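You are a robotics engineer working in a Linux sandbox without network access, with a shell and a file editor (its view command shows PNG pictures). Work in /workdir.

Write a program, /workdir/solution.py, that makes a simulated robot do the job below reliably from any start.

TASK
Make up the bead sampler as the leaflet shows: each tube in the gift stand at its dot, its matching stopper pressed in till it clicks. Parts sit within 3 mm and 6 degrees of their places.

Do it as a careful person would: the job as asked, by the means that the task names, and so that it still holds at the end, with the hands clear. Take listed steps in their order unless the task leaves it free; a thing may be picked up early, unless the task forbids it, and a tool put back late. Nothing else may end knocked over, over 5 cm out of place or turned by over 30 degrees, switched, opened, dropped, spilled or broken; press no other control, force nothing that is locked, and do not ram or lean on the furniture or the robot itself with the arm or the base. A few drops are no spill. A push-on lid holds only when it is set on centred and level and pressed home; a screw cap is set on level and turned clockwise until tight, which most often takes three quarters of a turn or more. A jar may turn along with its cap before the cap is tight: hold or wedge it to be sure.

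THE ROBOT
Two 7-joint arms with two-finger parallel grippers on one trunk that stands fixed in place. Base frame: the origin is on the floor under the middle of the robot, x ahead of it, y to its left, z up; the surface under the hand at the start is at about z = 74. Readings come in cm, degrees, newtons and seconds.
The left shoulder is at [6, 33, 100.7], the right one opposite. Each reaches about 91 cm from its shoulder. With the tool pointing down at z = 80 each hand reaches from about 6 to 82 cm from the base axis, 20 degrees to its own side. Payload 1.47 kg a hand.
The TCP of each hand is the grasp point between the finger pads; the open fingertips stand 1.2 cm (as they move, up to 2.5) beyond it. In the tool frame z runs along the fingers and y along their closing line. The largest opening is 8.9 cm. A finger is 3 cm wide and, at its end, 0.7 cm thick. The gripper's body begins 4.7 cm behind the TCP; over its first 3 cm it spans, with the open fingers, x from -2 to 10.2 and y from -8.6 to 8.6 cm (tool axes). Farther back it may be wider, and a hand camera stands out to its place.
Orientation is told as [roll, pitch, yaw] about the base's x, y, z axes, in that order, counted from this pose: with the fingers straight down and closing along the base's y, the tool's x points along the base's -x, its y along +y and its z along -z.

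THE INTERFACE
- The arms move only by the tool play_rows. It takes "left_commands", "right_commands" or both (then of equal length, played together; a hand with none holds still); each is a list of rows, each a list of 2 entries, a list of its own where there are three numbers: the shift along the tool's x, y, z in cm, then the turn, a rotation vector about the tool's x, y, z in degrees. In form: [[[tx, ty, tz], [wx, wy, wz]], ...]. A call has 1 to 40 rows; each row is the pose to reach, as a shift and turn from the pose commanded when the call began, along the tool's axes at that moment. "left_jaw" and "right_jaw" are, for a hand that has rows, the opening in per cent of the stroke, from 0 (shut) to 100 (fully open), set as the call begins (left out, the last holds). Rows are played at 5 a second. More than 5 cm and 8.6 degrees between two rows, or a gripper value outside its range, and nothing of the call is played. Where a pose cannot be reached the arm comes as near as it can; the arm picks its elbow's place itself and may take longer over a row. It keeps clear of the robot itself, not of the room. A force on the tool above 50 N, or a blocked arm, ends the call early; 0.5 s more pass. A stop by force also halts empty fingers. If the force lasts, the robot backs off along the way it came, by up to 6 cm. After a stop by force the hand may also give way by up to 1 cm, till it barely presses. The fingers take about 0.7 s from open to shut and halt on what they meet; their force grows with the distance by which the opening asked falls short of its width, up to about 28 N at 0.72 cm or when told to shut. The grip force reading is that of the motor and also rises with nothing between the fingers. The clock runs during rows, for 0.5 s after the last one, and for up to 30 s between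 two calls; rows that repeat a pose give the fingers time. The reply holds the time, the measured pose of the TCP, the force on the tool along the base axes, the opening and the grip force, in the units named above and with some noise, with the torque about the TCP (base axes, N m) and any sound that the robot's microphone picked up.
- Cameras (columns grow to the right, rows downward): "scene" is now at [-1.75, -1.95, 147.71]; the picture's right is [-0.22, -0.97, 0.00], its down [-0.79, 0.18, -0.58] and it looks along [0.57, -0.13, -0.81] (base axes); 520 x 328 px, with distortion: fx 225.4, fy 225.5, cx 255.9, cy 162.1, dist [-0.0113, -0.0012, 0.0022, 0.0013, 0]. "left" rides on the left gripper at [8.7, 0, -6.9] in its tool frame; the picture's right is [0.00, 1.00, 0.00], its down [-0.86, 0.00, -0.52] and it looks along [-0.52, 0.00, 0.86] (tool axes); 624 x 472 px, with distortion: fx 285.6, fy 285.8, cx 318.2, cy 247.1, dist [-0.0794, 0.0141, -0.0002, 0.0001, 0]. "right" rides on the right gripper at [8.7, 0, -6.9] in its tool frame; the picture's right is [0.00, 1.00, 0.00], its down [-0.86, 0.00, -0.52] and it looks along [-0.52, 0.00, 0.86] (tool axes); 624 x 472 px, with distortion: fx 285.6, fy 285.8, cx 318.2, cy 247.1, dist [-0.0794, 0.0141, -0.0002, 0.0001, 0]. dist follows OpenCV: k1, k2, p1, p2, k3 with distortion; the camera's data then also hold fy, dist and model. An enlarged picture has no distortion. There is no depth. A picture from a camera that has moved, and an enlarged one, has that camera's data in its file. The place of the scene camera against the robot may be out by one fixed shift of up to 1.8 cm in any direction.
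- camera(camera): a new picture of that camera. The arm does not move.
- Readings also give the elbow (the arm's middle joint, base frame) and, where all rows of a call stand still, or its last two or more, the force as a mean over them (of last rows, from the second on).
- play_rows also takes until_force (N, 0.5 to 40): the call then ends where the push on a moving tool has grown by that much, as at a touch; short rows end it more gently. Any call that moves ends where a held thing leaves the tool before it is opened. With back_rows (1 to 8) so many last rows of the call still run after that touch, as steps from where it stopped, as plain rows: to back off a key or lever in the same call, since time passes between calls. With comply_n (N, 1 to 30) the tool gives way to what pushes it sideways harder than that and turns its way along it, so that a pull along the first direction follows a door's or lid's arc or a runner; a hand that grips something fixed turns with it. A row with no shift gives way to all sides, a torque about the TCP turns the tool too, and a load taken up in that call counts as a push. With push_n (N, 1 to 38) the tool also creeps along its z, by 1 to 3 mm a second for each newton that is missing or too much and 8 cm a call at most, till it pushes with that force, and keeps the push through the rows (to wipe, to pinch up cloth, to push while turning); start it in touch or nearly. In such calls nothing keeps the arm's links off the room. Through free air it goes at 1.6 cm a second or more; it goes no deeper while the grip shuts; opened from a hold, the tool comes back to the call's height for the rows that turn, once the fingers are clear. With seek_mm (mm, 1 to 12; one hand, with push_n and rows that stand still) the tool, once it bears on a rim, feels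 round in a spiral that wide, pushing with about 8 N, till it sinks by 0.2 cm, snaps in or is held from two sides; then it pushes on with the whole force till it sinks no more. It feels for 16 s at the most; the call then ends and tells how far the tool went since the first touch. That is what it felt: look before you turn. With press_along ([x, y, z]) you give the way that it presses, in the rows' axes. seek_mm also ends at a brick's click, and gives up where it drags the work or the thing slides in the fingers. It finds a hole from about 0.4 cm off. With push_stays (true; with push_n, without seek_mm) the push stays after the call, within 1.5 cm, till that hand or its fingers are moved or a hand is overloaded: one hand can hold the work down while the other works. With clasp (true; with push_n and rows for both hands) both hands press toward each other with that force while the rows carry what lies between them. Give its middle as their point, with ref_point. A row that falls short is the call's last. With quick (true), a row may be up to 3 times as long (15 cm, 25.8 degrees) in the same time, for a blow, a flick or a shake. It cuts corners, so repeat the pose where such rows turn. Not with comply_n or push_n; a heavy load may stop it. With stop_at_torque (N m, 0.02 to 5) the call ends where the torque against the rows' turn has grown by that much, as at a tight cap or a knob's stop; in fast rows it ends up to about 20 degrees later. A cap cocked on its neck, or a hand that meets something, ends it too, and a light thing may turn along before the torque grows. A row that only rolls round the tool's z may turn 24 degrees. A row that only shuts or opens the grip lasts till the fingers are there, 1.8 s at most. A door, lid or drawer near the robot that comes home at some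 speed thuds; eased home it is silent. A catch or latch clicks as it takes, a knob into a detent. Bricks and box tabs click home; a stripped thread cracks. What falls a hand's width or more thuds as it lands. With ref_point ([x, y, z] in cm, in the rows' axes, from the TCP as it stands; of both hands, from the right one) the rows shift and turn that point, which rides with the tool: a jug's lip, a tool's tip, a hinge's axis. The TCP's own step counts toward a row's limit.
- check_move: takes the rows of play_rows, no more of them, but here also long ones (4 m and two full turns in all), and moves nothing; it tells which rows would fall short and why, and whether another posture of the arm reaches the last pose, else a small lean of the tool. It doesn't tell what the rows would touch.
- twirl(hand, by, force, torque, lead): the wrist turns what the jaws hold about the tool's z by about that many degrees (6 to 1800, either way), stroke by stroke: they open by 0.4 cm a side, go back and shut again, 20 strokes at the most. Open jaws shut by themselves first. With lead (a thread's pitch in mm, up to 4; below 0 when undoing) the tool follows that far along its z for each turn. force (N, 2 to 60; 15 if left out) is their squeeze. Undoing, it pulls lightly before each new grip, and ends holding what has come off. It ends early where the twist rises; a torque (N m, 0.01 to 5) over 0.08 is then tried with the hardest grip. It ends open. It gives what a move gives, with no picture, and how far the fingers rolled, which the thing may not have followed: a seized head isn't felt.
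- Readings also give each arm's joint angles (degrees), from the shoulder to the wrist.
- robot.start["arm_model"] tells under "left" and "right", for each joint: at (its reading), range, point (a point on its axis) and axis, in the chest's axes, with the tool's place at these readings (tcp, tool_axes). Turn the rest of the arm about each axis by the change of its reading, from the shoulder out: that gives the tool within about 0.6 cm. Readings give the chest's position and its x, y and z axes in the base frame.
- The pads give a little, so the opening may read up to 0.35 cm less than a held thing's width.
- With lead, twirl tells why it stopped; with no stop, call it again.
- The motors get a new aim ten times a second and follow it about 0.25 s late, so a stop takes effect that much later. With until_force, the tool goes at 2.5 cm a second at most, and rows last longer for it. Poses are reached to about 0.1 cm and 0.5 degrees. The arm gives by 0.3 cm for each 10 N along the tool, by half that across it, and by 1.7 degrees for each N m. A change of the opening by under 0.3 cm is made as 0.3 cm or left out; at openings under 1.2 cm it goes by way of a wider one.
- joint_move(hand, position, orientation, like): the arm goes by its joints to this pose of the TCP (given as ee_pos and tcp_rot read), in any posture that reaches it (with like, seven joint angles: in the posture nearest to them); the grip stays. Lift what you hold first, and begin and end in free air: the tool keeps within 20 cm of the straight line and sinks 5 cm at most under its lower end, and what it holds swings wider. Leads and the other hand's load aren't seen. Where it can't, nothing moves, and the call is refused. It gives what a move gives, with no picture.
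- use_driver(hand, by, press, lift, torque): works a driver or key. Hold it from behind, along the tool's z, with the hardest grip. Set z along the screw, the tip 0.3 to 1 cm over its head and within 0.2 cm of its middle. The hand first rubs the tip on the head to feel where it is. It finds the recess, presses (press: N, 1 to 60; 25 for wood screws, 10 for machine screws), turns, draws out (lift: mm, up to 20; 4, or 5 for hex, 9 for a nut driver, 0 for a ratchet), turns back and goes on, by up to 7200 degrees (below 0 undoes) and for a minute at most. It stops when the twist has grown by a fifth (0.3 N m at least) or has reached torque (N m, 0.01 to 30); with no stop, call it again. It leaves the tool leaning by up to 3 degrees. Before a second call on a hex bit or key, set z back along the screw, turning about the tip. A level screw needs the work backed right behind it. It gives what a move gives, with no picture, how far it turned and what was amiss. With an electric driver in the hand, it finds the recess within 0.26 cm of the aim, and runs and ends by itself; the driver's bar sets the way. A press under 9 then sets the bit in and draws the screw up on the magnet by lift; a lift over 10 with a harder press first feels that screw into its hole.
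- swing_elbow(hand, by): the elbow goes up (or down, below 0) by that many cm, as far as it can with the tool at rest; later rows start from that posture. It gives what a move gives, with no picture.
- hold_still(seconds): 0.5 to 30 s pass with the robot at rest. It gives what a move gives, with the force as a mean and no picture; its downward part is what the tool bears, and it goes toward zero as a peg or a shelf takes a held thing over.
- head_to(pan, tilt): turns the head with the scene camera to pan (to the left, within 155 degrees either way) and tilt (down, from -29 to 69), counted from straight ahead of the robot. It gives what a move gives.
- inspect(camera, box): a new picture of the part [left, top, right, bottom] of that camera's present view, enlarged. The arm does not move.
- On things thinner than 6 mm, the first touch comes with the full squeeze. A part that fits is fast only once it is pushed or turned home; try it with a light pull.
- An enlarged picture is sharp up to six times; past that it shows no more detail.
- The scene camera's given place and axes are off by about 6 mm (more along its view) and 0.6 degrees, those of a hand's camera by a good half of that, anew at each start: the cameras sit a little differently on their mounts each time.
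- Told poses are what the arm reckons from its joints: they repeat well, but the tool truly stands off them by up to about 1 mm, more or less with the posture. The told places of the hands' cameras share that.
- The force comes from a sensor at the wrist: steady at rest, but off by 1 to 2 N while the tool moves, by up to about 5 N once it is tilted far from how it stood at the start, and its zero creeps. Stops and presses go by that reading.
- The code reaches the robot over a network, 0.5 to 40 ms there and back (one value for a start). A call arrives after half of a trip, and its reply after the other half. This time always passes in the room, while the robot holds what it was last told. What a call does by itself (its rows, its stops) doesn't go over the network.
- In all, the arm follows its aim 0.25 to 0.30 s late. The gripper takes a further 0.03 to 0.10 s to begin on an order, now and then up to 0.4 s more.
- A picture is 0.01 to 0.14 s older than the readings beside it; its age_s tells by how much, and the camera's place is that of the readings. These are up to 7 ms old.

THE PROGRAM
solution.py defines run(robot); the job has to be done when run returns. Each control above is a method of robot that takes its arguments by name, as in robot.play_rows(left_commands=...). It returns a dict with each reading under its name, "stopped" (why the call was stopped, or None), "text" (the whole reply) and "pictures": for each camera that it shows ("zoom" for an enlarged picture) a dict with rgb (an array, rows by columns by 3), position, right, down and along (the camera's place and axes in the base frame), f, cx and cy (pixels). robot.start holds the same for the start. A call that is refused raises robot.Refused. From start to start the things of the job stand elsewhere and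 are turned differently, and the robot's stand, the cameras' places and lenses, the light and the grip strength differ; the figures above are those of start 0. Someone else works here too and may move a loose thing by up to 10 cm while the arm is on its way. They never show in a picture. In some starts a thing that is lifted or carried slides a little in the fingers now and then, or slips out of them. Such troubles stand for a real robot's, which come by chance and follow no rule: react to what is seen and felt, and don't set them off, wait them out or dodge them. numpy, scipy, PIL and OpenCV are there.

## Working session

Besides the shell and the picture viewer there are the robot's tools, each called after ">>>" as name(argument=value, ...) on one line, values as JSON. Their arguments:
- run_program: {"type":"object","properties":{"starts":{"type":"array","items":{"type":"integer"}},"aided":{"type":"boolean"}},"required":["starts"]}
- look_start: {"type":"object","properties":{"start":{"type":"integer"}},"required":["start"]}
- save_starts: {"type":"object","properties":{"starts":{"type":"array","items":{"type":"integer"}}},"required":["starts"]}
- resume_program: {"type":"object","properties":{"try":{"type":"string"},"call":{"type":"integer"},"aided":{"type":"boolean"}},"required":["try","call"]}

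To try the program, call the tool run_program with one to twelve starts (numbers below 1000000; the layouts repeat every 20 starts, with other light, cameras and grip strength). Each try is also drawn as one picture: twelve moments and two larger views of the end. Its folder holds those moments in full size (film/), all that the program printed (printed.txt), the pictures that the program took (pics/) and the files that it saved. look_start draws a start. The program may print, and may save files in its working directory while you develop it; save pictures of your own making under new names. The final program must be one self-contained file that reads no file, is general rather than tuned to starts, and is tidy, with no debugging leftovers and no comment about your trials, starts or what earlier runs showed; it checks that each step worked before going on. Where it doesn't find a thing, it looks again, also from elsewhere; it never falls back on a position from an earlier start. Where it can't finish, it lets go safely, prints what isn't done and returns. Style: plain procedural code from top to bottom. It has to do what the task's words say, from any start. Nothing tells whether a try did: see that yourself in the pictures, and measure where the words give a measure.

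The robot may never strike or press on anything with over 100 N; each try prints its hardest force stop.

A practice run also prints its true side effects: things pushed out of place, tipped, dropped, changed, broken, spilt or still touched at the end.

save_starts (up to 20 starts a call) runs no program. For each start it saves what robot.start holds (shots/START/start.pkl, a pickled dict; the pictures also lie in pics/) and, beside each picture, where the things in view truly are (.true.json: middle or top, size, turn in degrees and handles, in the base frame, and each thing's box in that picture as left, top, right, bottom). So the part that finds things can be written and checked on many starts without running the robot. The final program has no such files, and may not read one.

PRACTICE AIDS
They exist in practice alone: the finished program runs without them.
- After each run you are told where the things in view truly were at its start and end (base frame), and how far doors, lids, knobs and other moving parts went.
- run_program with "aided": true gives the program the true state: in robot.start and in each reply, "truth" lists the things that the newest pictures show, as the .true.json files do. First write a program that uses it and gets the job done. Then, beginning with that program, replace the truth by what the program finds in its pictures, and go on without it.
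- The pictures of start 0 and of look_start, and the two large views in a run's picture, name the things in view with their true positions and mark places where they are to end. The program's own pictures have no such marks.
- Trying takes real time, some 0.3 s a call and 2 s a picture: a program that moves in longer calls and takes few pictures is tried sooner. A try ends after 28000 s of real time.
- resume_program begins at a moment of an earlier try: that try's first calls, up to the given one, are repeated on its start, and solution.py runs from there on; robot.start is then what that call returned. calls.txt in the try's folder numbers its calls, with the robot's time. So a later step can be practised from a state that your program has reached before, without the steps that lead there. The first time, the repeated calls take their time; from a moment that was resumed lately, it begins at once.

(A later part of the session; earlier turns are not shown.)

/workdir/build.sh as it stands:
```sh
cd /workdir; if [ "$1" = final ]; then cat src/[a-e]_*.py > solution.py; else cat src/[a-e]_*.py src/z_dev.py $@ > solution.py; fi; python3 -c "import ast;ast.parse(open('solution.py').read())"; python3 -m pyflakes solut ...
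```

>>> run_program(starts=[2018,2019,2020,2021,2022,2023])

```text
start 2018: the program ran to its end; ended at 411 s after 296 calls; force stops 0; side effects: none; picture: runs/050_start2018/film.png
truly, at the start (base frame, cm): red bead tube middle [56.5, 26.5, 79.2], turned -90.0 degrees; orange bead tube middle [40.6, 26.9, 78.9], turned 97.0 degrees; yellow bead tube middle [42.2, 19.3, 78.9], turned 142.0 degrees; green bead tube middle [56.5, 21.0, 79.2], turned -90.0 degrees; blue bead tube middle [56.5, 32.0, 79.2], turned -90.0 degrees; red stopper middle [41.2, -26.5, 76.2], turned -149.0 degrees; orange stopper middle [48.5, -19.1, 76.2], turned -116.0 degrees; yellow stopper middle [54.5, -20.9, 76.2], turned -106.0 degrees; green stopper middle [57.9, -25.3, 76.2], turned -74.0 degrees; blue stopper middle [36.4, -13.1, 76.2], turned -133.0 degrees; walnut gift stand middle [52.5, 3.0, 77.0], turned -90.0 degrees; cream project board middle [50.0, 3.0, 75.8], turned -90.0 degrees
truly, at the end (base frame, cm): red bead tube middle [53.0, 11.3, 79.7], turned -90.0 degrees; orange bead tube middle [52.9, 7.1, 79.7], turned 96.0 degrees; yellow bead tube middle [52.9, 2.9, 79.7], turned 144.0 degrees; green bead tube middle [52.9, -1.2, 79.7], turned -89.0 degrees; blue bead tube middle [52.9, -5.5, 79.7], turned -90.0 degrees; red stopper middle [53.0, 11.3, 83.7], turned -151.0 degrees; orange stopper middle [52.9, 7.1, 83.7], turned -116.0 degrees; yellow stopper middle [52.9, 2.9, 83.7], turned -105.0 degrees; green stopper middle [52.9, -1.2, 83.7], turned -74.0 degrees; blue stopper middle [52.9, -5.5, 83.7], turned -133.0 degrees
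The bead sampler is made up.

start 2019: the program ran to its end; ended at 565 s after 364 calls; force stops 0; side effects: none; picture: runs/050_start2019/film.png
truly, at the start (base frame, cm): red bead tube middle [61.5, 21.5, 79.2], turned -90.0 degrees; orange bead tube middle [52.5, 28.8, 78.9], turned -173.0 degrees; yellow bead tube middle [46.1, 14.0, 78.9], turned 126.0 degrees; green bead tube middle [61.5, 16.0, 79.2], turned -90.0 degrees; blue bead tube middle [60.5, 31.0, 78.9], turned -29.0 degrees; red stopper middle [53.5, -41.0, 75.0], turned 144.0 degrees; orange stopper middle [64.9, -14.4, 76.2], turned -53.0 degrees; yellow stopper middle [57.0, -25.0, 76.2], turned -90.0 degrees; green stopper middle [59.8, -31.4, 76.2], turned 52.0 degrees; blue stopper middle [51.7, -23.0, 76.2], turned 12.0 degrees; walnut gift stand middle [57.5, -2.0, 77.0], turned -90.0 degrees; cream project board middle [55.0, -2.0, 75.8], turned -90.0 degrees
truly, at the end (base frame, cm): red bead tube middle [57.8, 6.4, 79.7], turned -90.0 degrees; orange bead tube middle [57.8, 2.1, 79.7], turned -173.0 degrees; yellow bead tube middle [57.8, -2.0, 79.7], turned 126.0 degrees; green bead tube middle [57.8, -6.2, 79.7], turned -90.0 degrees; blue bead tube middle [57.8, -10.4, 79.7], turned -13.0 degrees; red stopper middle [57.8, 6.4, 83.7], turned 104.0 degrees; orange stopper middle [57.8, 2.1, 83.7], turned -82.0 degrees; yellow stopper middle [57.8, -2.0, 83.7], turned -84.0 degrees; green stopper middle [57.8, -6.2, 83.7], turned 52.0 degrees; blue stopper middle [57.8, -10.4, 83.7], turned 12.0 degrees
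Trouble: the right hand stopped: stopped in row 3 (right hand): the arm was blocked (forearm on something outside); the commanded pose is now the measured one.
The yellow stopper: it is not between the fingers.
The bead sampler is made up.

start 2020: the program ran to its end; ended at 411 s after 289 calls; force stops 0; side effects: none; picture: runs/050_start2020/film.png
truly, at the start (base frame, cm): red bead tube middle [53.0, 12.7, 78.9], turned 47.0 degrees; orange bead tube middle [49.6, 21.9, 78.9], turned 4.0 degrees; yellow bead tube middle [42.6, 8.9, 78.9], turned -55.0 degrees; green bead tube middle [56.5, 6.0, 79.2], turned -90.0 degrees; blue bead tube middle [58.2, 20.8, 78.9], turned -30.0 degrees; red stopper middle [42.6, -36.7, 76.2], turned -99.0 degrees; orange stopper middle [60.0, -23.1, 76.2], turned 119.0 degrees; yellow stopper middle [50.5, -32.3, 76.2], turned 127.0 degrees; green stopper middle [58.6, -37.5, 76.2], turned -156.0 degrees; blue stopper middle [44.2, -25.3, 76.2], turned -36.0 degrees; walnut gift stand middle [52.5, -12.0, 77.0], turned -90.0 degrees; cream project board middle [50.0, -12.0, 75.8], turned -90.0 degrees
truly, at the end (base frame, cm): red bead tube middle [52.9, -3.6, 79.7], turned 46.0 degrees; orange bead tube middle [52.9, -7.7, 79.7], turned 9.0 degrees; yellow bead tube middle [52.8, -12.0, 79.7], turned -55.0 degrees; green bead tube middle [52.9, -16.2, 79.7], turned -89.0 degrees; blue bead tube middle [52.9, -20.4, 79.7], turned 1.0 degrees; red stopper middle [52.9, -3.6, 83.7], turned -99.0 degrees; orange stopper middle [52.9, -7.7, 83.7], turned -167.0 degrees; yellow stopper middle [52.8, -12.0, 83.7], turned 127.0 degrees; green stopper middle [52.9, -16.2, 83.7], turned -155.0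 degrees; blue stopper middle [52.9, -20.4, 83.7], turned -35.0 degrees
The bead sampler is made up.

start 2021: the program ran to its end; ended at 586 s after 382 calls; force stops 0; side effects: none; picture: runs/050_start2021/film.png
truly, at the start (base frame, cm): red bead tube middle [61.5, 21.5, 79.2], turned -90.0 degrees; orange bead tube middle [47.1, 26.8, 78.9], turned 61.0 degrees; yellow bead tube middle [50.9, 13.3, 78.9], turned 42.0 degrees; green bead tube middle [61.5, 16.0, 79.2], turned -90.0 degrees; blue bead tube middle [61.5, 27.0, 79.2], turned -90.0 degrees; red stopper middle [51.0, -27.3, 76.2], turned -46.0 degrees; orange stopper middle [63.7, -20.8, 76.2], turned 59.0 degrees; yellow stopper middle [57.0, -25.0, 76.2], turned -90.0 degrees; green stopper middle [61.4, -27.3, 76.2], turned -54.0 degrees; blue stopper middle [43.1, -15.4, 76.2], turned 112.0 degrees; walnut gift stand middle [57.5, -2.0, 77.0], turned -90.0 degrees; cream project board middle [55.0, -2.0, 75.8], turned -90.0 degrees
truly, at the end (base frame, cm): red bead tube middle [58.0, 6.4, 79.7], turned -91.0 degrees; orange bead tube middle [58.0, 2.1, 79.7], turned 60.0 degrees; yellow bead tube middle [58.0, -2.1, 79.7], turned 132.0 degrees; green bead tube middle [58.0, -6.3, 79.7], turned -90.0 degrees; blue bead tube middle [58.0, -10.4, 79.7], turned -90.0 degrees; red stopper middle [58.0, 6.4, 83.7], turned -45.0 degrees; orange stopper middle [58.0, 2.1, 83.7], turned 61.0 degrees; yellow stopper middle [58.0, -2.1, 83.7], turned -104.0 degrees; green stopper middle [58.0, -6.3, 83.7], turned -54.0 degrees; blue stopper middle [58.0, -10.4, 83.7], turned 113.0 degrees
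The yellow tube: the left hand stopped: stopped in row 9 (left hand): the held thing left the tool; the commanded pose is now the measured one.
The bead sampler is made up.

start 2022: the program ran to its end; ended at 428 s after 300 calls; force stops 0; side effects: none; picture: runs/050_start2022/film.png
truly, at the start (base frame, cm): red bead tube middle [61.5, 21.5, 79.2], turned -90.0 degrees; orange bead tube middle [51.8, 31.8, 78.9], turned 110.0 degrees; yellow bead tube middle [47.4, 22.1, 78.9], turned 116.0 degrees; green bead tube middle [58.2, 16.3, 78.9], turned 28.0 degrees; blue bead tube middle [65.1, 30.4, 78.9], turned -132.0 degrees; red stopper middle [48.8, -27.0, 76.2], turned -157.0 degrees; orange stopper middle [64.7, -10.1, 76.2], turned -128.0 degrees; yellow stopper middle [56.0, -23.5, 76.2], turned 86.0 degrees; green stopper middle [65.0, -28.3, 76.2], turned -52.0 degrees; blue stopper middle [46.7, -19.9, 76.2], turned -69.0 degrees; walnut gift stand middle [57.5, -2.0, 77.0], turned -90.0 degrees; cream project board middle [55.0, -2.0, 75.8], turned -90.0 degrees
truly, at the end (base frame, cm): red bead tube middle [57.9, 6.3, 79.7], turned -91.0 degrees; orange bead tube middle [57.9, 2.1, 79.7], turned 109.0 degrees; yellow bead tube middle [57.9, -2.0, 79.7], turned 115.0 degrees; green bead tube middle [58.0, -6.3, 79.7], turned 29.0 degrees; blue bead tube middle [57.9, -10.5, 79.7], turned -135.0 degrees; red stopper middle [57.9, 6.3, 83.7], turned -157.0 degrees; orange stopper middle [57.9, 2.1, 83.7], turned -41.0 degrees; yellow stopper middle [57.9, -2.0, 83.7], turned 84.0 degrees; green stopper middle [58.0, -6.3, 83.7], turned -51.0 degrees; blue stopper middle [57.9, -10.5, 83.7], turned -69.0 degrees
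The bead sampler is made up.

start 2023: the program ran to its end; ended at 420 s after 297 calls; force stops 0; side effects: none; picture: runs/050_start2023/film.png
truly, at the start (base frame, cm): red bead tube middle [51.5, 21.5, 79.2], turned -90.0 degrees; orange bead tube middle [33.8, 26.8, 78.9], turned 175.0 degrees; yellow bead tube middle [32.5, 21.0, 78.9], turned 11.0 degrees; green bead tube middle [51.5, 16.0, 79.2], turned -90.0 degrees; blue bead tube middle [53.8, 30.3, 78.9], turned -100.0 degrees; red stopper middle [34.4, -27.7, 76.2], turned 0.0 degrees; orange stopper middle [51.0, -20.0, 76.2], turned -90.0 degrees; yellow stopper middle [47.0, -25.0, 76.2], turned -90.0 degrees; green stopper middle [49.1, -33.5, 76.2], turned -80.0 degrees; blue stopper middle [37.4, -12.5, 76.2], turned 79.0 degrees; walnut gift stand middle [47.5, -2.0, 77.0], turned -90.0 degrees; cream project board middle [45.0, -2.0, 75.8], turned -90.0 degrees; leaflet middle [71.8, -13.5, 87.3], turned -89.0 degrees
truly, at the end (base frame, cm): red bead tube middle [48.0, 6.4, 79.7], turned -90.0 degrees; orange bead tube middle [48.0, 2.2, 79.7], turned 175.0 degrees; yellow bead tube middle [48.0, -2.0, 79.7], turned 11.0 degrees; green bead tube middle [48.0, -6.2, 79.7], turned -90.0 degrees; blue bead tube middle [48.0, -10.4, 79.7], turned -130.0 degrees; red stopper middle [48.0, 6.4, 83.7], turned 1.0 degrees; orange stopper middle [48.0, 2.2, 83.7], turned -90.0 degrees; yellow stopper middle [48.0, -2.0, 83.7], turned -90.0 degrees; green stopper middle [48.0, -6.2, 83.7], turned -80.0 degrees; blue stopper middle [48.0, -10.4, 83.7], turned 80.0 degrees
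The bead sampler is made up.
```

```bash
cd /workdir; d=runs/050_start2019; head -3 $d/calls.txt | cut -c1-250; grep -n -i "block" $d/calls.txt | cut -c1-300; wc -l $d/calls.txt; ls $d/film
```

```text
1 1.9 s joint_move
2 2.9 s swing_elbow
3 5.2 s joint_move
364 runs/050_start2019/calls.txt
00_0s.png
01_20s.png
02_47s.png
03_87s.png
04_113s.png
05_142s.png
06_192s.png
07_252s.png
08_315s.png
09_390s.png
10_482s.png
11_565s.png
```

View /workdir/runs/050_start2019/film.png

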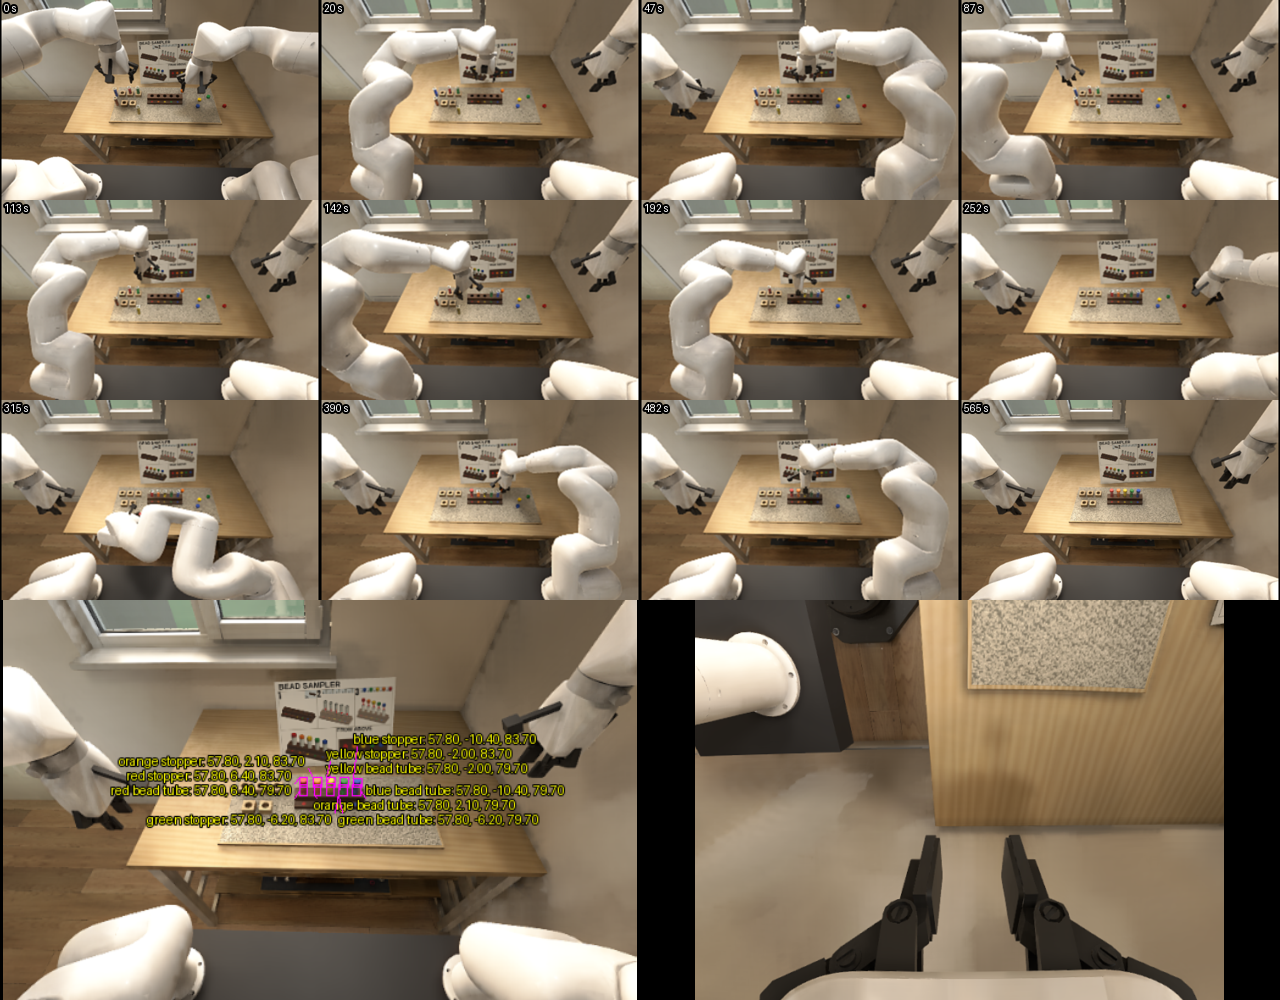

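```bash
cd /workdir; sed -n '165,205p' runs/050_start2019/calls.txt | paste -sd';' | cut -c1-1200; sh build.sh; cat tmp/elb.py
```

```text
165 273.5 s play_rows;166 275.8 s play_rows;167 277.3 s play_rows;168 278.5 s play_rows;169 281.6 s play_rows;170 281.6 s inspect;171 283.4 s play_rows;172 283.4 s inspect;173 287.8 s check_move;174 289.6 s check_move;175 291.5 s play_rows;176 294.7 s play_rows;177 294.7 s inspect;178 296.3 s play_rows;179 299.2 s play_rows;180 299.2 s inspect;181 301.0 s play_rows;182 306.2 s play_rows;183 307.7 s play_rows;184 312.3 s play_rows;185 312.3 s inspect;186 313.5 s play_rows;187 315.3 s play_rows;188 316.9 s play_rows;189 318.0 s play_rows;190 323.2 s play_rows;191 326.4 s play_rows;192 328.1 s swing_elbow;193 329.1 s joint_move;194 332.2 s play_rows;195 332.2 s inspect;196 334.0 s play_rows;197 334.0 s inspect;198 336.2 s check_move;199 338.2 s play_rows;200 341.3 s play_rows;201 341.3 s inspect;202 342.4 s play_rows;203 345.2 s play_rows;204 345.2 s inspect;205 346.9 s play_rows
import glob,re,sys,numpy as np
num=lambda s:np.array([float(x) for x in re.findall(r'-?[\d.]+',s)])
R=[]
for d in sorted(glob.glob('/workdir/runs/'+sys.argv[1]+'*')):
    try: P=open(d+'/printed.txt').read(); J=open(d+'/joints.txt').read().split('\n')
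    except: continue
    b=num(re.search(r'find_workplace \(array\((.*?)\)',P)[1])
    best=None
    for j in J:
        if ' right ' in j and ' e[' in j:
            e=num(re.search(r' e\[(.*?)\]',j)[1]); k=e[1]-b[1]
            if best is None or k<best[0]: best=(k,d[-12:],np.round(b[:2]),j[:j.index(' F[')])
    R.append(best)
for r in sorted(R,key=lambda r:r[0])[:12]: print('%.1f'%r[0],*r[1:])
```

>>> run_program(starts=[2019], aided=true)

```text
start 2019: the program ran to its end; ended at 555 s after 363 calls; force stops 0; side effects: none; picture: runs/051_start2019/film.png
truly, at the start (base frame, cm): red bead tube middle [61.5, 21.5, 79.2], turned -90.0 degrees; orange bead tube middle [52.5, 28.8, 78.9], turned -173.0 degrees; yellow bead tube middle [46.1, 14.0, 78.9], turned 126.0 degrees; green bead tube middle [61.5, 16.0, 79.2], turned -90.0 degrees; blue bead tube middle [60.5, 31.0, 78.9], turned -29.0 degrees; red stopper middle [53.5, -41.0, 75.0], turned 144.0 degrees; orange stopper middle [64.9, -14.4, 76.2], turned -53.0 degrees; yellow stopper middle [57.0, -25.0, 76.2], turned -90.0 degrees; green stopper middle [59.8, -31.4, 76.2], turned 52.0 degrees; blue stopper middle [51.7, -23.0, 76.2], turned 12.0 degrees; walnut gift stand middle [57.5, -2.0, 77.0], turned -90.0 degrees; cream project board middle [55.0, -2.0, 75.8], turned -90.0 degrees
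truly, at the end (base frame, cm): red bead tube middle [57.8, 6.4, 79.7], turned -90.0 degrees; orange bead tube middle [57.9, 2.2, 79.7], turned -172.0 degrees; yellow bead tube middle [57.9, -2.0, 79.7], turned 127.0 degrees; green bead tube middle [57.9, -6.2, 79.7], turned -90.0 degrees; blue bead tube middle [57.9, -10.4, 79.7], turned -13.0 degrees; red stopper middle [57.8, 6.4, 83.7], turned 3.0 degrees; orange stopper middle [57.9, 2.2, 83.7], turned -83.0 degrees; yellow stopper middle [57.9, -2.0, 83.7], turned 17.0 degrees; green stopper middle [57.9, -6.2, 83.7], turned 52.0 degrees; blue stopper middle [57.9, -10.4, 83.7], turned 11.0 degrees
```

```bash
cd /workdir; sh build.sh final; d=runs/051_start2019; grep -B8 -A8 "blocked" $d/printed.txt | cut -c1-420 | head -40
```

```text
(no output)
```

```bash
cd /workdir && cmp solution.py tmp/final_049.py; wc -l solution.py src/*.py; cat src/b_move.py
```

```text
  1844 solution.py
    97 src/a_head.py
   111 src/aided.py
   200 src/b_move.py
   317 src/c_see.py
   335 src/c_tparts.py
   342 src/d_plan.py
   553 src/e_work.py
    71 src/z_dev.py
  3870 total


# ---------------------------------------------------------------- moving

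def turn(axis, degrees):
    return Rotation.from_euler(axis, degrees, degrees=True).as_matrix()


def unit(vector):
    return vector / np.linalg.norm(vector)


def tool_axes(heading, lean):
    return turn("z", heading) @ np.diag([-1.0, 1.0, -1.0]) @ turn("y", lean)


def call(name, **arguments):
    """Runs one control and keeps its readings."""
    try:
        reply = getattr(state["robot"], name)(**arguments)
    except state["robot"].Refused as refusal:
        raise Trouble(f"{name} was refused: {refusal}")
    if "left_ee_pos" in reply:
        state["reading"] = reply
    return reply


def read(hand, name):
    return np.array(state["reading"][f"{hand}_{name}"], float)


def tool_frame(hand):
    return read(hand, "ee_pos"), turn("xyz", read(hand, "tcp_rot")) @ tool_axes(0, 0)


def tool_pose(hand):
    """The measured pose, with the heading counted as the wrist is really wound."""
    position, axes = tool_frame(hand)
    heading = np.degrees(np.arctan2(-axes[0, 1], axes[1, 1]))
    wound = bearing(hand, position) + SIDE[hand] * (read(hand, "joint angles")[6] + 180)
    heading += 360 * round((wound - heading) / 360)
    return position, heading, np.degrees(np.arctan2(axes[2, 0], -axes[2, 2]))


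def shoulder(hand):
    return np.array(state["robot"].start["arm_model"][hand]["point"][0]) + state["reading"]["chest position"]


def bearing(hand, position):
    away = position - shoulder(hand)
    return np.degrees(np.arctan2(away[1], away[0]))


def raised(pose, height):
    return pose[0] + height * UP, pose[1], pose[2]


def between(start, end, step, turn_step):
    """Evenly spaced poses after start, up to end."""
    swing = np.hypot(end[1] - start[1], end[2] - start[2])
    count = int(max(np.linalg.norm(end[0] - start[0]) / step, swing / turn_step)) + 1
    return [tuple(a + (b - a) * k / count for a, b in zip(start, end)) for k in range(1, count + 1)]


def as_rows(hand, poses):
    """The poses as rows; a turn goes on counting past half a circle."""
    position, axes = tool_frame(hand)
    rows, last = [], np.zeros(3)
    for pose in poses:
        spin = Rotation.from_matrix(axes.T @ tool_axes(*pose[1:])).as_rotvec(degrees=True)
        last = min(spin, spin - 360 * unit(spin + 1e-9), key=lambda option: np.linalg.norm(option - last))
        rows.append([(axes.T @ (pose[0] - position)).tolist(), last.tolist()])
    return rows


def play(hand, rows, gap=None, **options):
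    if gap is not None:
        options[f"{hand}_jaw"] = min(100.0, 100.0 * gap / STROKE)
    return call("play_rows", **{f"{hand}_commands": rows}, **options)


def move(hand, *goals, gap=None, step=3.5):
    """Moves through free air by way of the goals and checks that the hand got there."""
    for way in (goals, goals[-1:]):
        poses = []
        for start, end in zip((tool_pose(hand),) + way, way):
            poses += between(start, end, step, 7.5)
        for first in range(0, len(poses), 22):
            chunk = poses[first:first + 22]
            reply = play(hand, as_rows(hand, chunk + chunk[-1:]), gap)
            if reply["stopped"]:
                raise Trouble(f"the {hand} hand stopped: {reply['stopped']}")
        position, heading, lean = tool_pose(hand)
        miss = np.linalg.norm(position - goals[-1][0])
        if miss < 0.6 and np.hypot(heading - goals[-1][1], lean - goals[-1][2]) < 3:
            return
        if miss > 3:
            break
    raise Trouble(f"the {hand} hand fell short of its pose")


def lower(hand, goal, force, step=0.25):
    """Moves gently to the goal; tells whether a touch ended the move."""
    poses = between(tool_pose(hand), goal, step, 2.0)
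    for first in range(0, len(poses), 39):
        chunk = poses[first:first + 39]
        if play(hand, as_rows(hand, chunk + chunk[-1:]), until_force=force)["stopped"]:
            return True
    return False


def retreat(gap):
    """How far the fingertips draw back as they open to that gap."""
    return 1.3 * (max(0.0, gap - 2.6) / (STROKE - 2.6)) ** 2


def set_fingers(hand, gap):
    play(hand, STILL * 4, gap)
    return float(read(hand, "finger_gap"))


def route(hand, start, end, hang=0.0):
    """The easiest way from one pose to another, high over all parts; hang is a load's reach below the TCP.

    It keeps the wrist from the shoulder, where the elbow would swing out."""
    first, last = (raised(pose, max(0.0, CLEAR_Z + max(hang, 3.0) - pose[0][2])) for pose in (start, end))
    ways = [[first, last]]
    for most in (25.0, 0.0):
        righted = [(*pose[:2], np.clip(pose[2], -most, most)) for pose in (first, last)]
        ways += [[first, righted[0], last], [first, righted[1], last], [first, *righted, last]]

    def effort(way):
        poses = [pose for leg in zip(way, way[1:]) for pose in between(*leg, 12.0, 15.0)]
        strains = [strain(hand, pose) for pose in poses]
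        cramp = ramp(min(arm_posture(hand, pose)[0] for pose in poses), 34.0, 22.0)
        worst = max(3.0 if value is None else value for value in strains)
        return worst + strains.count(None) + cramp + 0.15 * len(way)

    return min(ways, key=effort) + [end]


def can_follow(hand, goals):
    """Asks the robot whether the arm gets through these poses from where it is."""
    poses = []
    for start, end in zip([tool_pose(hand)] + goals, goals):
        poses += between(start, end, 60.0, 50.0)
    try:
        return "would fall short" not in call("check_move", **{f"{hand}_commands": as_rows(hand, poses)})["text"]
    except Trouble:
        return False


def raise_elbow(hand):
    """Raises an elbow that has crept outward, if the hand is clear of the parts."""
    if abs(read(hand, "joint angles")[2]) > 35 and read(hand, "ee_pos")[2] > CLEAR_Z:
        attempt(call, "swing_elbow", hand=hand, by=15)


def lift(hand, height):
    """Lifts the tool straight up to that height, however it is turned."""
    position, axes = tool_frame(hand)
    if position[2] < height - 0.5:
        shifts = np.linspace(0, height - position[2], int((height - position[2]) / 2.5) + 2)[1:, None] * (UP @ axes)
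        reply = play(hand, [[shift, [0, 0, 0]] for shift in shifts.tolist()])
        if reply["stopped"]:
            raise Trouble(f"the {hand} hand stopped: {reply['stopped']}")


def park(hand):
    """Takes the hand out of the way, into a posture with the elbow high and away from the wall and its shelf."""
    position, heading, hang = np.array(PARK[hand]), SIDE[hand] * 90.0, hang_of(state["held"])
    if state["busy"] == hand:
        attempt(travel, hand, (position, heading, 0.0), hang=hang)
    lift(hand, CLEAR_Z + 7.5 + hang)
    raise_elbow(hand)
    towards = -SIDE[hand] * bearing(hand, position)
    reply = call("joint_move", hand=hand, position=position.tolist(), orientation=[0.0, 0.0, heading],
                 like=[towards, -40.0, 0.0, 145.0, 0.0, 75.0, towards - 90.0])
    if reply["stopped"]:
        raise Trouble(f"the {hand} hand stopped: {reply['stopped']}")
    if not state["held"]:
        state["busy"] = None


def take_turn(hand):
    """Only one hand is over the board at a time."""
    if state["busy"] not in (None, hand):
        attempt(park, state["busy"])
    state["busy"] = hand
    raise_elbow(hand)


def travel(hand, goal, gap=None, hang=0.0):
    """Goes to the goal high over all parts, and feels its way down to it; notes where something is in the way."""
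    take_turn(hand)
    way = route(hand, tool_pose(hand), goal, hang)[:-1]
    move(hand, *way, gap=gap)
    if way[-1][0][2] > goal[0][2] and lower(hand, goal, 5.0, 0.5):
        state["blocked"].append(goal[0])
        raise Trouble("the hand touched something on its way down")
```

```bash
cd /workdir && cat tmp/elb.py; python3 tmp/elb.py 051; sed -n 170,200p runs/050_start2019/calls.txt; cat runs/050_start2019/printed.txt
```

```text
import glob,re,sys,numpy as np
num=lambda s:np.array([float(x) for x in re.findall(r'-?[\d.]+',s)])
R=[]
for d in sorted(glob.glob('/workdir/runs/'+sys.argv[1]+'*')):
    try: P=open(d+'/printed.txt').read(); J=open(d+'/joints.txt').read().split('\n')
    except: continue
    b=num(re.search(r'find_workplace \(array\((.*?)\)',P)[1])
    best=None
    for j in J:
        if ' right ' in j and ' e[' in j:
            e=num(re.search(r' e\[(.*?)\]',j)[1]); k=e[1]-b[1]
            if best is None or k<best[0]: best=(k,d[-12:],np.round(b[:2]),j[:j.index(' F[')])
    R.append(best)
for r in sorted(R,key=lambda r:r[0])[:12]: print('%.1f'%r[0],*r[1:])
-33.5 51_start2019 [56. -4.] #2 swing right n0 ([ 43.93 -14.53 101.05], 0.00, 0.00) j[  71.  -14.  -41.  121.  -10.   70. -146.] e[  8. -37. 130.]
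170 281.6 s inspect
171 283.4 s play_rows
172 283.4 s inspect
173 287.8 s check_move
174 289.6 s check_move
175 291.5 s play_rows
176 294.7 s play_rows
177 294.7 s inspect
178 296.3 s play_rows
179 299.2 s play_rows
180 299.2 s inspect
181 301.0 s play_rows
182 306.2 s play_rows
183 307.7 s play_rows
184 312.3 s play_rows
185 312.3 s inspect
186 313.5 s play_rows
187 315.3 s play_rows
188 316.9 s play_rows
189 318.0 s play_rows
190 323.2 s play_rows
191 326.4 s play_rows
192 328.1 s swing_elbow
193 329.1 s joint_move
194 332.2 s play_rows
195 332.2 s inspect
196 334.0 s play_rows
197 334.0 s inspect
198 336.2 s check_move
199 338.2 s play_rows
200 341.3 s play_rows
Trouble: the right hand stopped: stopped in row 3 (right hand): the arm was blocked (forearm on something outside); the commanded pose is now the measured one.
The yellow stopper: it is not between the fingers.
The bead sampler is made up.
```

```bash
cd /workdir && cat > solution.py <<'EOF'
def run(robot):
    print(robot.start["text"])
    print(robot.camera(camera="scene")["text"][:200])
EOF
ls runs/050_start2019 runs/050_start2019/film; cat src/a_head.py; sed -n 1,140p src/e_work.py
```

```text
runs/050_start2019:
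calls.txt
film
film.png
pics
printed.txt
solution.py

runs/050_start2019/film:
00_0s.png
01_20s.png
02_47s.png
03_87s.png
04_113s.png
05_142s.png
06_192s.png
07_252s.png
08_315s.png
09_390s.png
10_482s.png
11_565s.png
"""Bead sampler: five tubes into the gift stand at their dots, then a stopper into each.

Lengths are in cm and angles in degrees. A tool pose is (position, heading, lean): the
closing line is always level, and a positive lean lifts the hand's camera. A part is a
dict with its kind, colour, centre and axis (from its foot to its top).
"""
import itertools

import cv2
import numpy as np
from scipy.ndimage import gaussian_filter
from scipy.optimize import least_squares
from scipy.spatial.transform import Rotation

COLOURS = ("red", "orange", "yellow", "green", "blue")
SIDE = {"left": 1, "right": -1}
UP = np.array([0.0, 0.0, 1.0])

# The table and the tube holders, in the frame of the board.
TABLE_Z = 74.0
TABLE_SPAN = ((-22.0, 34.0), (-60.0, 60.0))
BOARD_Z = TABLE_Z + 1.2
BOARD_HALF = (15.0, 34.0)
HOLDERS = ((6.5, 18.0), (6.5, 23.5), (6.5, 29.0), (-2.0, 20.75), (-2.0, 26.25))
HOLDER_Z = BOARD_Z + 2.4

# The stand, in its own frame: x from the dots to the holes, y along the row.
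STAND_Z = BOARD_Z + 3.6
HOLE_FLOOR_Z = BOARD_Z + 0.8
ROW = 4.2 * np.arange(2.0, -3.0, -1.0)
HOLE_X, HOLE_RADIUS = 0.4, 1.18
DOT_X, DOT_Z, DOT_RADIUS = -2.8, BOARD_Z + 1.42, 0.7

# The parts, along their axes from their centres.
HALF = {"tube": 3.75, "stopper": 1.05}
WIDTH = {"tube": 2.2, "stopper": 2.4}
GRIP_AT = {"tube": 2.4, "stopper": 0.45}
MOUTH_Z = HOLE_FLOOR_Z + 2 * HALF["tube"]
SEAT_Z = {"tube": HOLE_FLOOR_Z + HALF["tube"], "stopper": MOUTH_Z + 0.15}

# Their outlines. Rims: height, radius, and the slopes of the normals of the faces that meet there.
# Walls and coloured bodies: from, to, radius.
RIMS = {"tube": ((3.75, 1.11, 0, 90), (3.75, 0.92, 90, 180), (3.46, 1.11, -90, 0), (3.46, 0.92, 180, 270),
                 (-3.65, 1.06, -90, 0), (-3.52, 0.89, -90, 0)),
        "stopper": ((1.05, 1.1, 45, 90), (0.92, 1.19, 0, 45), (-0.15, 1.2, -90, 0), (-1.05, 0.77, -90, -25))}
WALLS = {"tube": ((-3.65, 3.46, 1.08),), "stopper": ((-0.15, 0.92, 1.2), (-0.85, -0.15, 0.88))}
BODIES = {"tube": ((-3.52, 2.0, 0.9),), "stopper": ((-0.15, 1.0, 1.19), (-1.03, -0.15, 0.84))}
COLLAR = (3.46, 3.75, 1.11)

LEAFLET_HALF, LEAFLET_HEIGHT, LEAFLET_SLOPE = 21.0, 26.5, 0.36
WALL_ASIDE = 56.0

# Per colour: its range of hues, and its least saturation and brightness. The dots are as the stoppers.
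HUES = {"tube": {"red": (-28, 8, 0.18, 0.15), "orange": (11, 29, 0.28, 0.42), "yellow": (43, 70, 0.24, 0.4),
                 "green": (105, 165, 0.1, 0.1), "blue": (205, 250, 0.12, 0.1)},
        "stopper": {"red": (-14, 9, 0.42, 0.1), "orange": (17, 39, 0.44, 0.25), "yellow": (45, 80, 0.42, 0.25),
                    "green": (105, 165, 0.36, 0.07), "blue": (205, 250, 0.42, 0.07)}}
EDGE_SEEN = 0.1
CLEAR_SIGHTING = {"tube": 0.33, "stopper": 0.58}

# The arms.
UPPER_ARM, FOREARM, FOREARM_KINK, WRIST_OFFSET, FLANGE_BACK = 29.8, 35.1, 12.0, 7.6, 24.7
STROKE = 8.9
STILL = [[[0, 0, 0], [0, 0, 0]]]
CLEAR_Z = MOUTH_Z + 3.5
PARK = {"left": (30.0, 42.0, 104.0), "right": (40.0, -42.0, 110.0)}

LEANS = np.arange(-35.0, 66.0, 5.0)
TOPPLING = 108.0
# A hand that leans more than this aims less well, and its fingers may catch the tube under a stopper.
SEATING_LEAN = {"tube": 32.0, "stopper": 17.0}
# Where on the pads a part may be held (the tool's x and z), and what speaks against it.
PAD_SPOTS = {"tube": ((0, 1.2, 0), (0, 1.6, 0.4), (0, 2.0, 0.8), (0.5, 1.6, 1.0), (-0.5, 1.6, 1.0), (0.6, 2.0, 1.5),
                      (-0.6, 2.0, 1.5)),
             "stopper": ((0, 1.8, 0), (0, 2.0, 0.2), (0, 2.2, 0.5), (0.35, 2.2, 0.9), (-0.35, 2.2, 0.9),
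                         (0.7, 2.2, 1.5), (-0.7, 2.2, 1.5), (0.7, 1.8, 1.5), (-0.7, 1.8, 1.5))}
# Looks over a hand's half of the board: ahead of its middle, to the hand's side, heading.
SURVEY = ((-6, 6, 20), (-8, 24, 25), (-2, 20, 80), (-4, 32, 130))
WIDER_SURVEY = ((-2, 42, 70), (-18, 36, 30), (-20, 12, 20), (6, 10, 100))
# Shifts of the aim (length, azimuth), where a part lands on the rim of its opening.
NUDGES = ([(0.0, 0), (0.08, 180)] + [(0.16, azimuth) for azimuth in (120, 240, 0, 180, 60, 300)]
          + [(0.3, azimuth) for azimuth in (150, 270, 30, 210, 90, 330)])

state = {}


class Trouble(Exception):
    """A step did not work out; the caller looks again and retries."""


def attempt(step, *arguments, **options):
    """Runs a step whose failure must not end the job; gives its result, or None."""
    try:
        return step(*arguments, **options)
    except Trouble as trouble:
        print(f"Trouble: {trouble}.")
        return None


# ---------------------------------------------------------------- finding things

def viewpoint(hand, target, height, heading, aside=0.0):
    """A clear pose, at about that heading, from which the hand's camera sees the target."""
    points, rows = hand_points(STROKE), prisms(None)
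    inward = np.r_[unit((shoulder(hand) - target)[:2]), 0.3]
    for back in range(0, 40, 2):
        for lean in (0.0, 10.0, 20.0, 30.0):
            for turned in sorted(headings(hand), key=lambda option: abs(option - heading))[:9]:
                position = np.r_[target[:2], height] + back * inward + turn("z", turned) @ (-2.0, aside, 0.0)
                effort = strain(hand, (position, turned, lean))
                if effort is not None and effort < 0.8 and clearance((position, turned, lean), points, rows) > 1.0:
                    return position, turned, lean
    raise Trouble(f"the {hand} hand has no place to look from")


def look_over(hand, looks):
    """Wide views from high over the hand's half of the table."""
    views = []
    for ahead, aside, heading in looks:
        target = placed(state["board"], (ahead, SIDE[hand] * aside, 0))
        travel(hand, viewpoint(hand, target, 101.0, SIDE[hand] * heading), gap=STROKE)
        views.append(look(hand))
    return views


def find_workplace():
    """Finds the board and the leaflet with the head's camera."""
    for pan, tilt in ((None, None), (0, 55), (-20, 55), (20, 55), (0, 45)):
        if pan is not None:
            call("head_to", pan=pan, tilt=tilt)
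        view = look("scene")
        board, clearness = find_board([view], (55.0, 0.0, 0.0), (9.0, 9.0, 6.0))
        if clearness > 0.25:
            state["board"] = state["stand"] = board
            state["leaflet"], _ = find_leaflet(view, board)
            return
    raise Trouble("the board is not to be seen")


def survey(hand):
    """Looks over the hand's half of the board and round the stand, and checks its camera on the way."""
    views = look_over(hand, SURVEY)
    take_white(views, state["board"])
    find_stand(views)
    position = np.r_[state["stand"][:2], 94.0]
    for _ in range(25):
        effort = strain(hand, (position, SIDE[hand] * 90.0, 0.0))
        if effort is None or effort > 0.5:
            position[:2] += unit((shoulder(hand) - position)[:2])
    for heading in (170.0, 90.0, 10.0):
        travel(hand, (position, SIDE[hand] * heading, 0.0))
        views.append(look(hand))
    calibrate(hand, views[-3:])
    for view in views:
        view["position"], view["axes"] = mount_corrected(*view["told"], state["mount"][hand])
    return views


def find_everything():
    """Finds the board, the stand and the parts; it looks again where that fails."""
    for last in (False, False, True):
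        try:
            for hand in SIDE:
                attempt(park, hand)
            find_workplace()
            views = survey("left") + survey("right")
            break
        except Trouble as trouble:
            if last:
                raise
            print(f"Looking again: {trouble}.")
    state["board"], _ = find_board(views, state["board"], (1.5, 1.5, 1.0))
    for kind in ("stopper", "tube"):
        for colour in COLOURS:
            note(kind, colour, search_views(views, kind, colour))


def note(kind, colour, part):
    """Keeps where a part is, or that this is not known."""
    state["parts"].pop((kind, colour), None)
    if part:
        state["parts"][kind, colour] = part


def at_seat(kind, colour):
    part = {"kind": kind, "colour": colour, "axis": UP}
    return {**part, "centre": seat_of(part)}


def look_at_stand():
    """Finds the stand anew, and the parts in it with it; gives the views."""
    hand, views = state["busy"] or "right", []
    for looks in (((-4, 0, 15), (-4, 7, 45)), ((-8, -10, 20), (-8, 16, 30)), ((2, 0, 15), (-14, 0, 15))):
        for ahead, aside, heading in looks:
            target = state["stand"] + (ahead, SIDE[hand] * aside, 0)
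            travel(hand, viewpoint(hand, target, 99.0, SIDE[hand] * heading), hang=hang_of(state["held"]))
            views.append(look(hand))
        try:
            find_stand(views[-4:])
            break
        except Trouble as trouble:
            print(f"Looking again: {trouble}.")
    for key in state["done"]:
        note(*key, at_seat(*key))
    return views


def close_viewpoints(hand, part):
    """Two poses side by side from which little of the part is hidden; steep ones where it lies in a corner."""
    options = []
    for ahead, aside in ((0.0, 6.0), (6.0, 4.5)):
        for heading in SIDE[hand] * np.array([60.0, 15.0, 105.0, 150.0, 195.0, 240.0]):
            target = part["centre"] + ahead * direction(heading, 0.0)
            poses = [viewpoint(hand, target, 91.0, heading, side * aside) for side in (1, -1)]
            hidden = sum(hidden_share(eye_at(hand, pose), part) for pose in poses)
            if hidden < 0.2:
                return poses
            options.append((hidden + 0.03 * len(options), poses))
    return min(options, key=lambda option: option[0])[1]


def closest_fit(views, part):
    """The part as these close views show it: as expected if that fits well, else in any posture."""
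    seen = either_way(views, refit(views, part, 0.4, 0.3, 8.0))
    if likelihood(seen) < (0.75 if is_at_seat(seen) else 1.0):
        seen = max(seen, identify(views, part, 0.8, 1.1), key=likelihood)
    if part["kind"] == "stopper" and 0.2 < likelihood(seen) < 0.8:
        seen = turned_every_way(views, seen)
    return refit(views, seen, 0.08, 0.08, 3.0)


def look_into(part):
    """Takes two close views of a part's last known place, and two more if it seems to be next to that.

    Gives the best fit, which may be a poor one."""
    for _ in range(2):
        hand, centre, views = nearer_hand(part["centre"]), part["centre"], []
```

>>> resume_program(try="050_start2019", call=191)

```text
start 2019: the program ran to its end; ended at 326 s after 1 calls; force stops 0; side effects: none; picture: runs/052_start2019/film.png
truly, at the start (base frame, cm): red bead tube middle [61.5, 21.5, 79.2], turned -90.0 degrees; orange bead tube middle [52.5, 28.8, 78.9], turned -173.0 degrees; yellow bead tube middle [46.1, 14.0, 78.9], turned 126.0 degrees; green bead tube middle [61.5, 16.0, 79.2], turned -90.0 degrees; blue bead tube middle [60.5, 31.0, 78.9], turned -29.0 degrees; red stopper middle [53.5, -41.0, 75.0], turned 144.0 degrees; orange stopper middle [64.9, -14.4, 76.2], turned -53.0 degrees; yellow stopper middle [57.0, -25.0, 76.2], turned -90.0 degrees; green stopper middle [59.8, -31.4, 76.2], turned 52.0 degrees; blue stopper middle [51.7, -23.0, 76.2], turned 12.0 degrees; walnut gift stand middle [57.5, -2.0, 77.0], turned -90.0 degrees; cream project board middle [55.0, -2.0, 75.8], turned -90.0 degrees
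truly, at the end (base frame, cm): red bead tube middle [58.0, 6.4, 79.7], turned -89.0 degrees; orange bead tube middle [57.9, 2.2, 79.7], turned -173.0 degrees; yellow bead tube middle [58.0, -2.0, 79.7], turned 126.0 degrees; green bead tube middle [57.9, -6.2, 79.7], turned -90.0 degrees; blue bead tube middle [58.0, -10.4, 79.7], turned -14.0 degrees; red stopper middle [44.3, 12.7, 76.2], turned 105.0 degrees; orange stopper middle [64.9, -14.4, 76.2], turned -53.0 degrees; yellow stopper middle [57.0, -25.0, 76.2], turned -90.0 degrees; green stopper middle [59.8, -31.4, 76.2], turned 52.0 degrees; blue stopper middle [51.7, -23.0, 76.2], turned 12.0 degrees
time: 326.4
left_ee_pos: [30.01, 42.03, 104.03]
left_tcp_rot: [-0.1, 0.1, 90.1]
left_wrist_force: [0.0, -0.6, -0.4]
left_ft_torque: [0.1, -0.02, 0.0]
left_finger_gap: 3.13
left_finger_force: 0.0
left_joint angles: [-18.1, -44.9, -1.8, 141.9, -1.2, 83.0, -109.1]
left_elbow: [-10.2, 27.93, 125.21]
right_ee_pos: [39.95, -41.05, 109.8]
right_tcp_rot: [0.0, -1.1, -89.2]
right_wrist_force: [-0.6, 0.3, 0.2]
right_ft_torque: [-0.01, -0.1, 0.0]
right_finger_gap: 3.29
right_finger_force: 0.1
right_joint angles: [64.9, -48.9, -47.2, 116.7, -35.1, 99.8, -67.7]
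right_elbow: [1.11, -52.52, 122.61]
right joints allow a turn about the tool's z of: [280.0, -150.0]
the right forearm leant on something, up to 103 N
chest position: [-0.0, 0.01, 100.72]
chest axes: [[1.0, 0.0001, -0.0002], [-0.0001, 1.0, -0.0001], [0.0002, 0.0001, 1.0]]
head pan, tilt: [1.1, 50.4]
hardest press of base, trunk or arm so far: 103 N
stops so far: 1
stopped in row 3 (right hand): the arm was blocked (forearm on something outside); the commanded pose is now the measured one
taken
```

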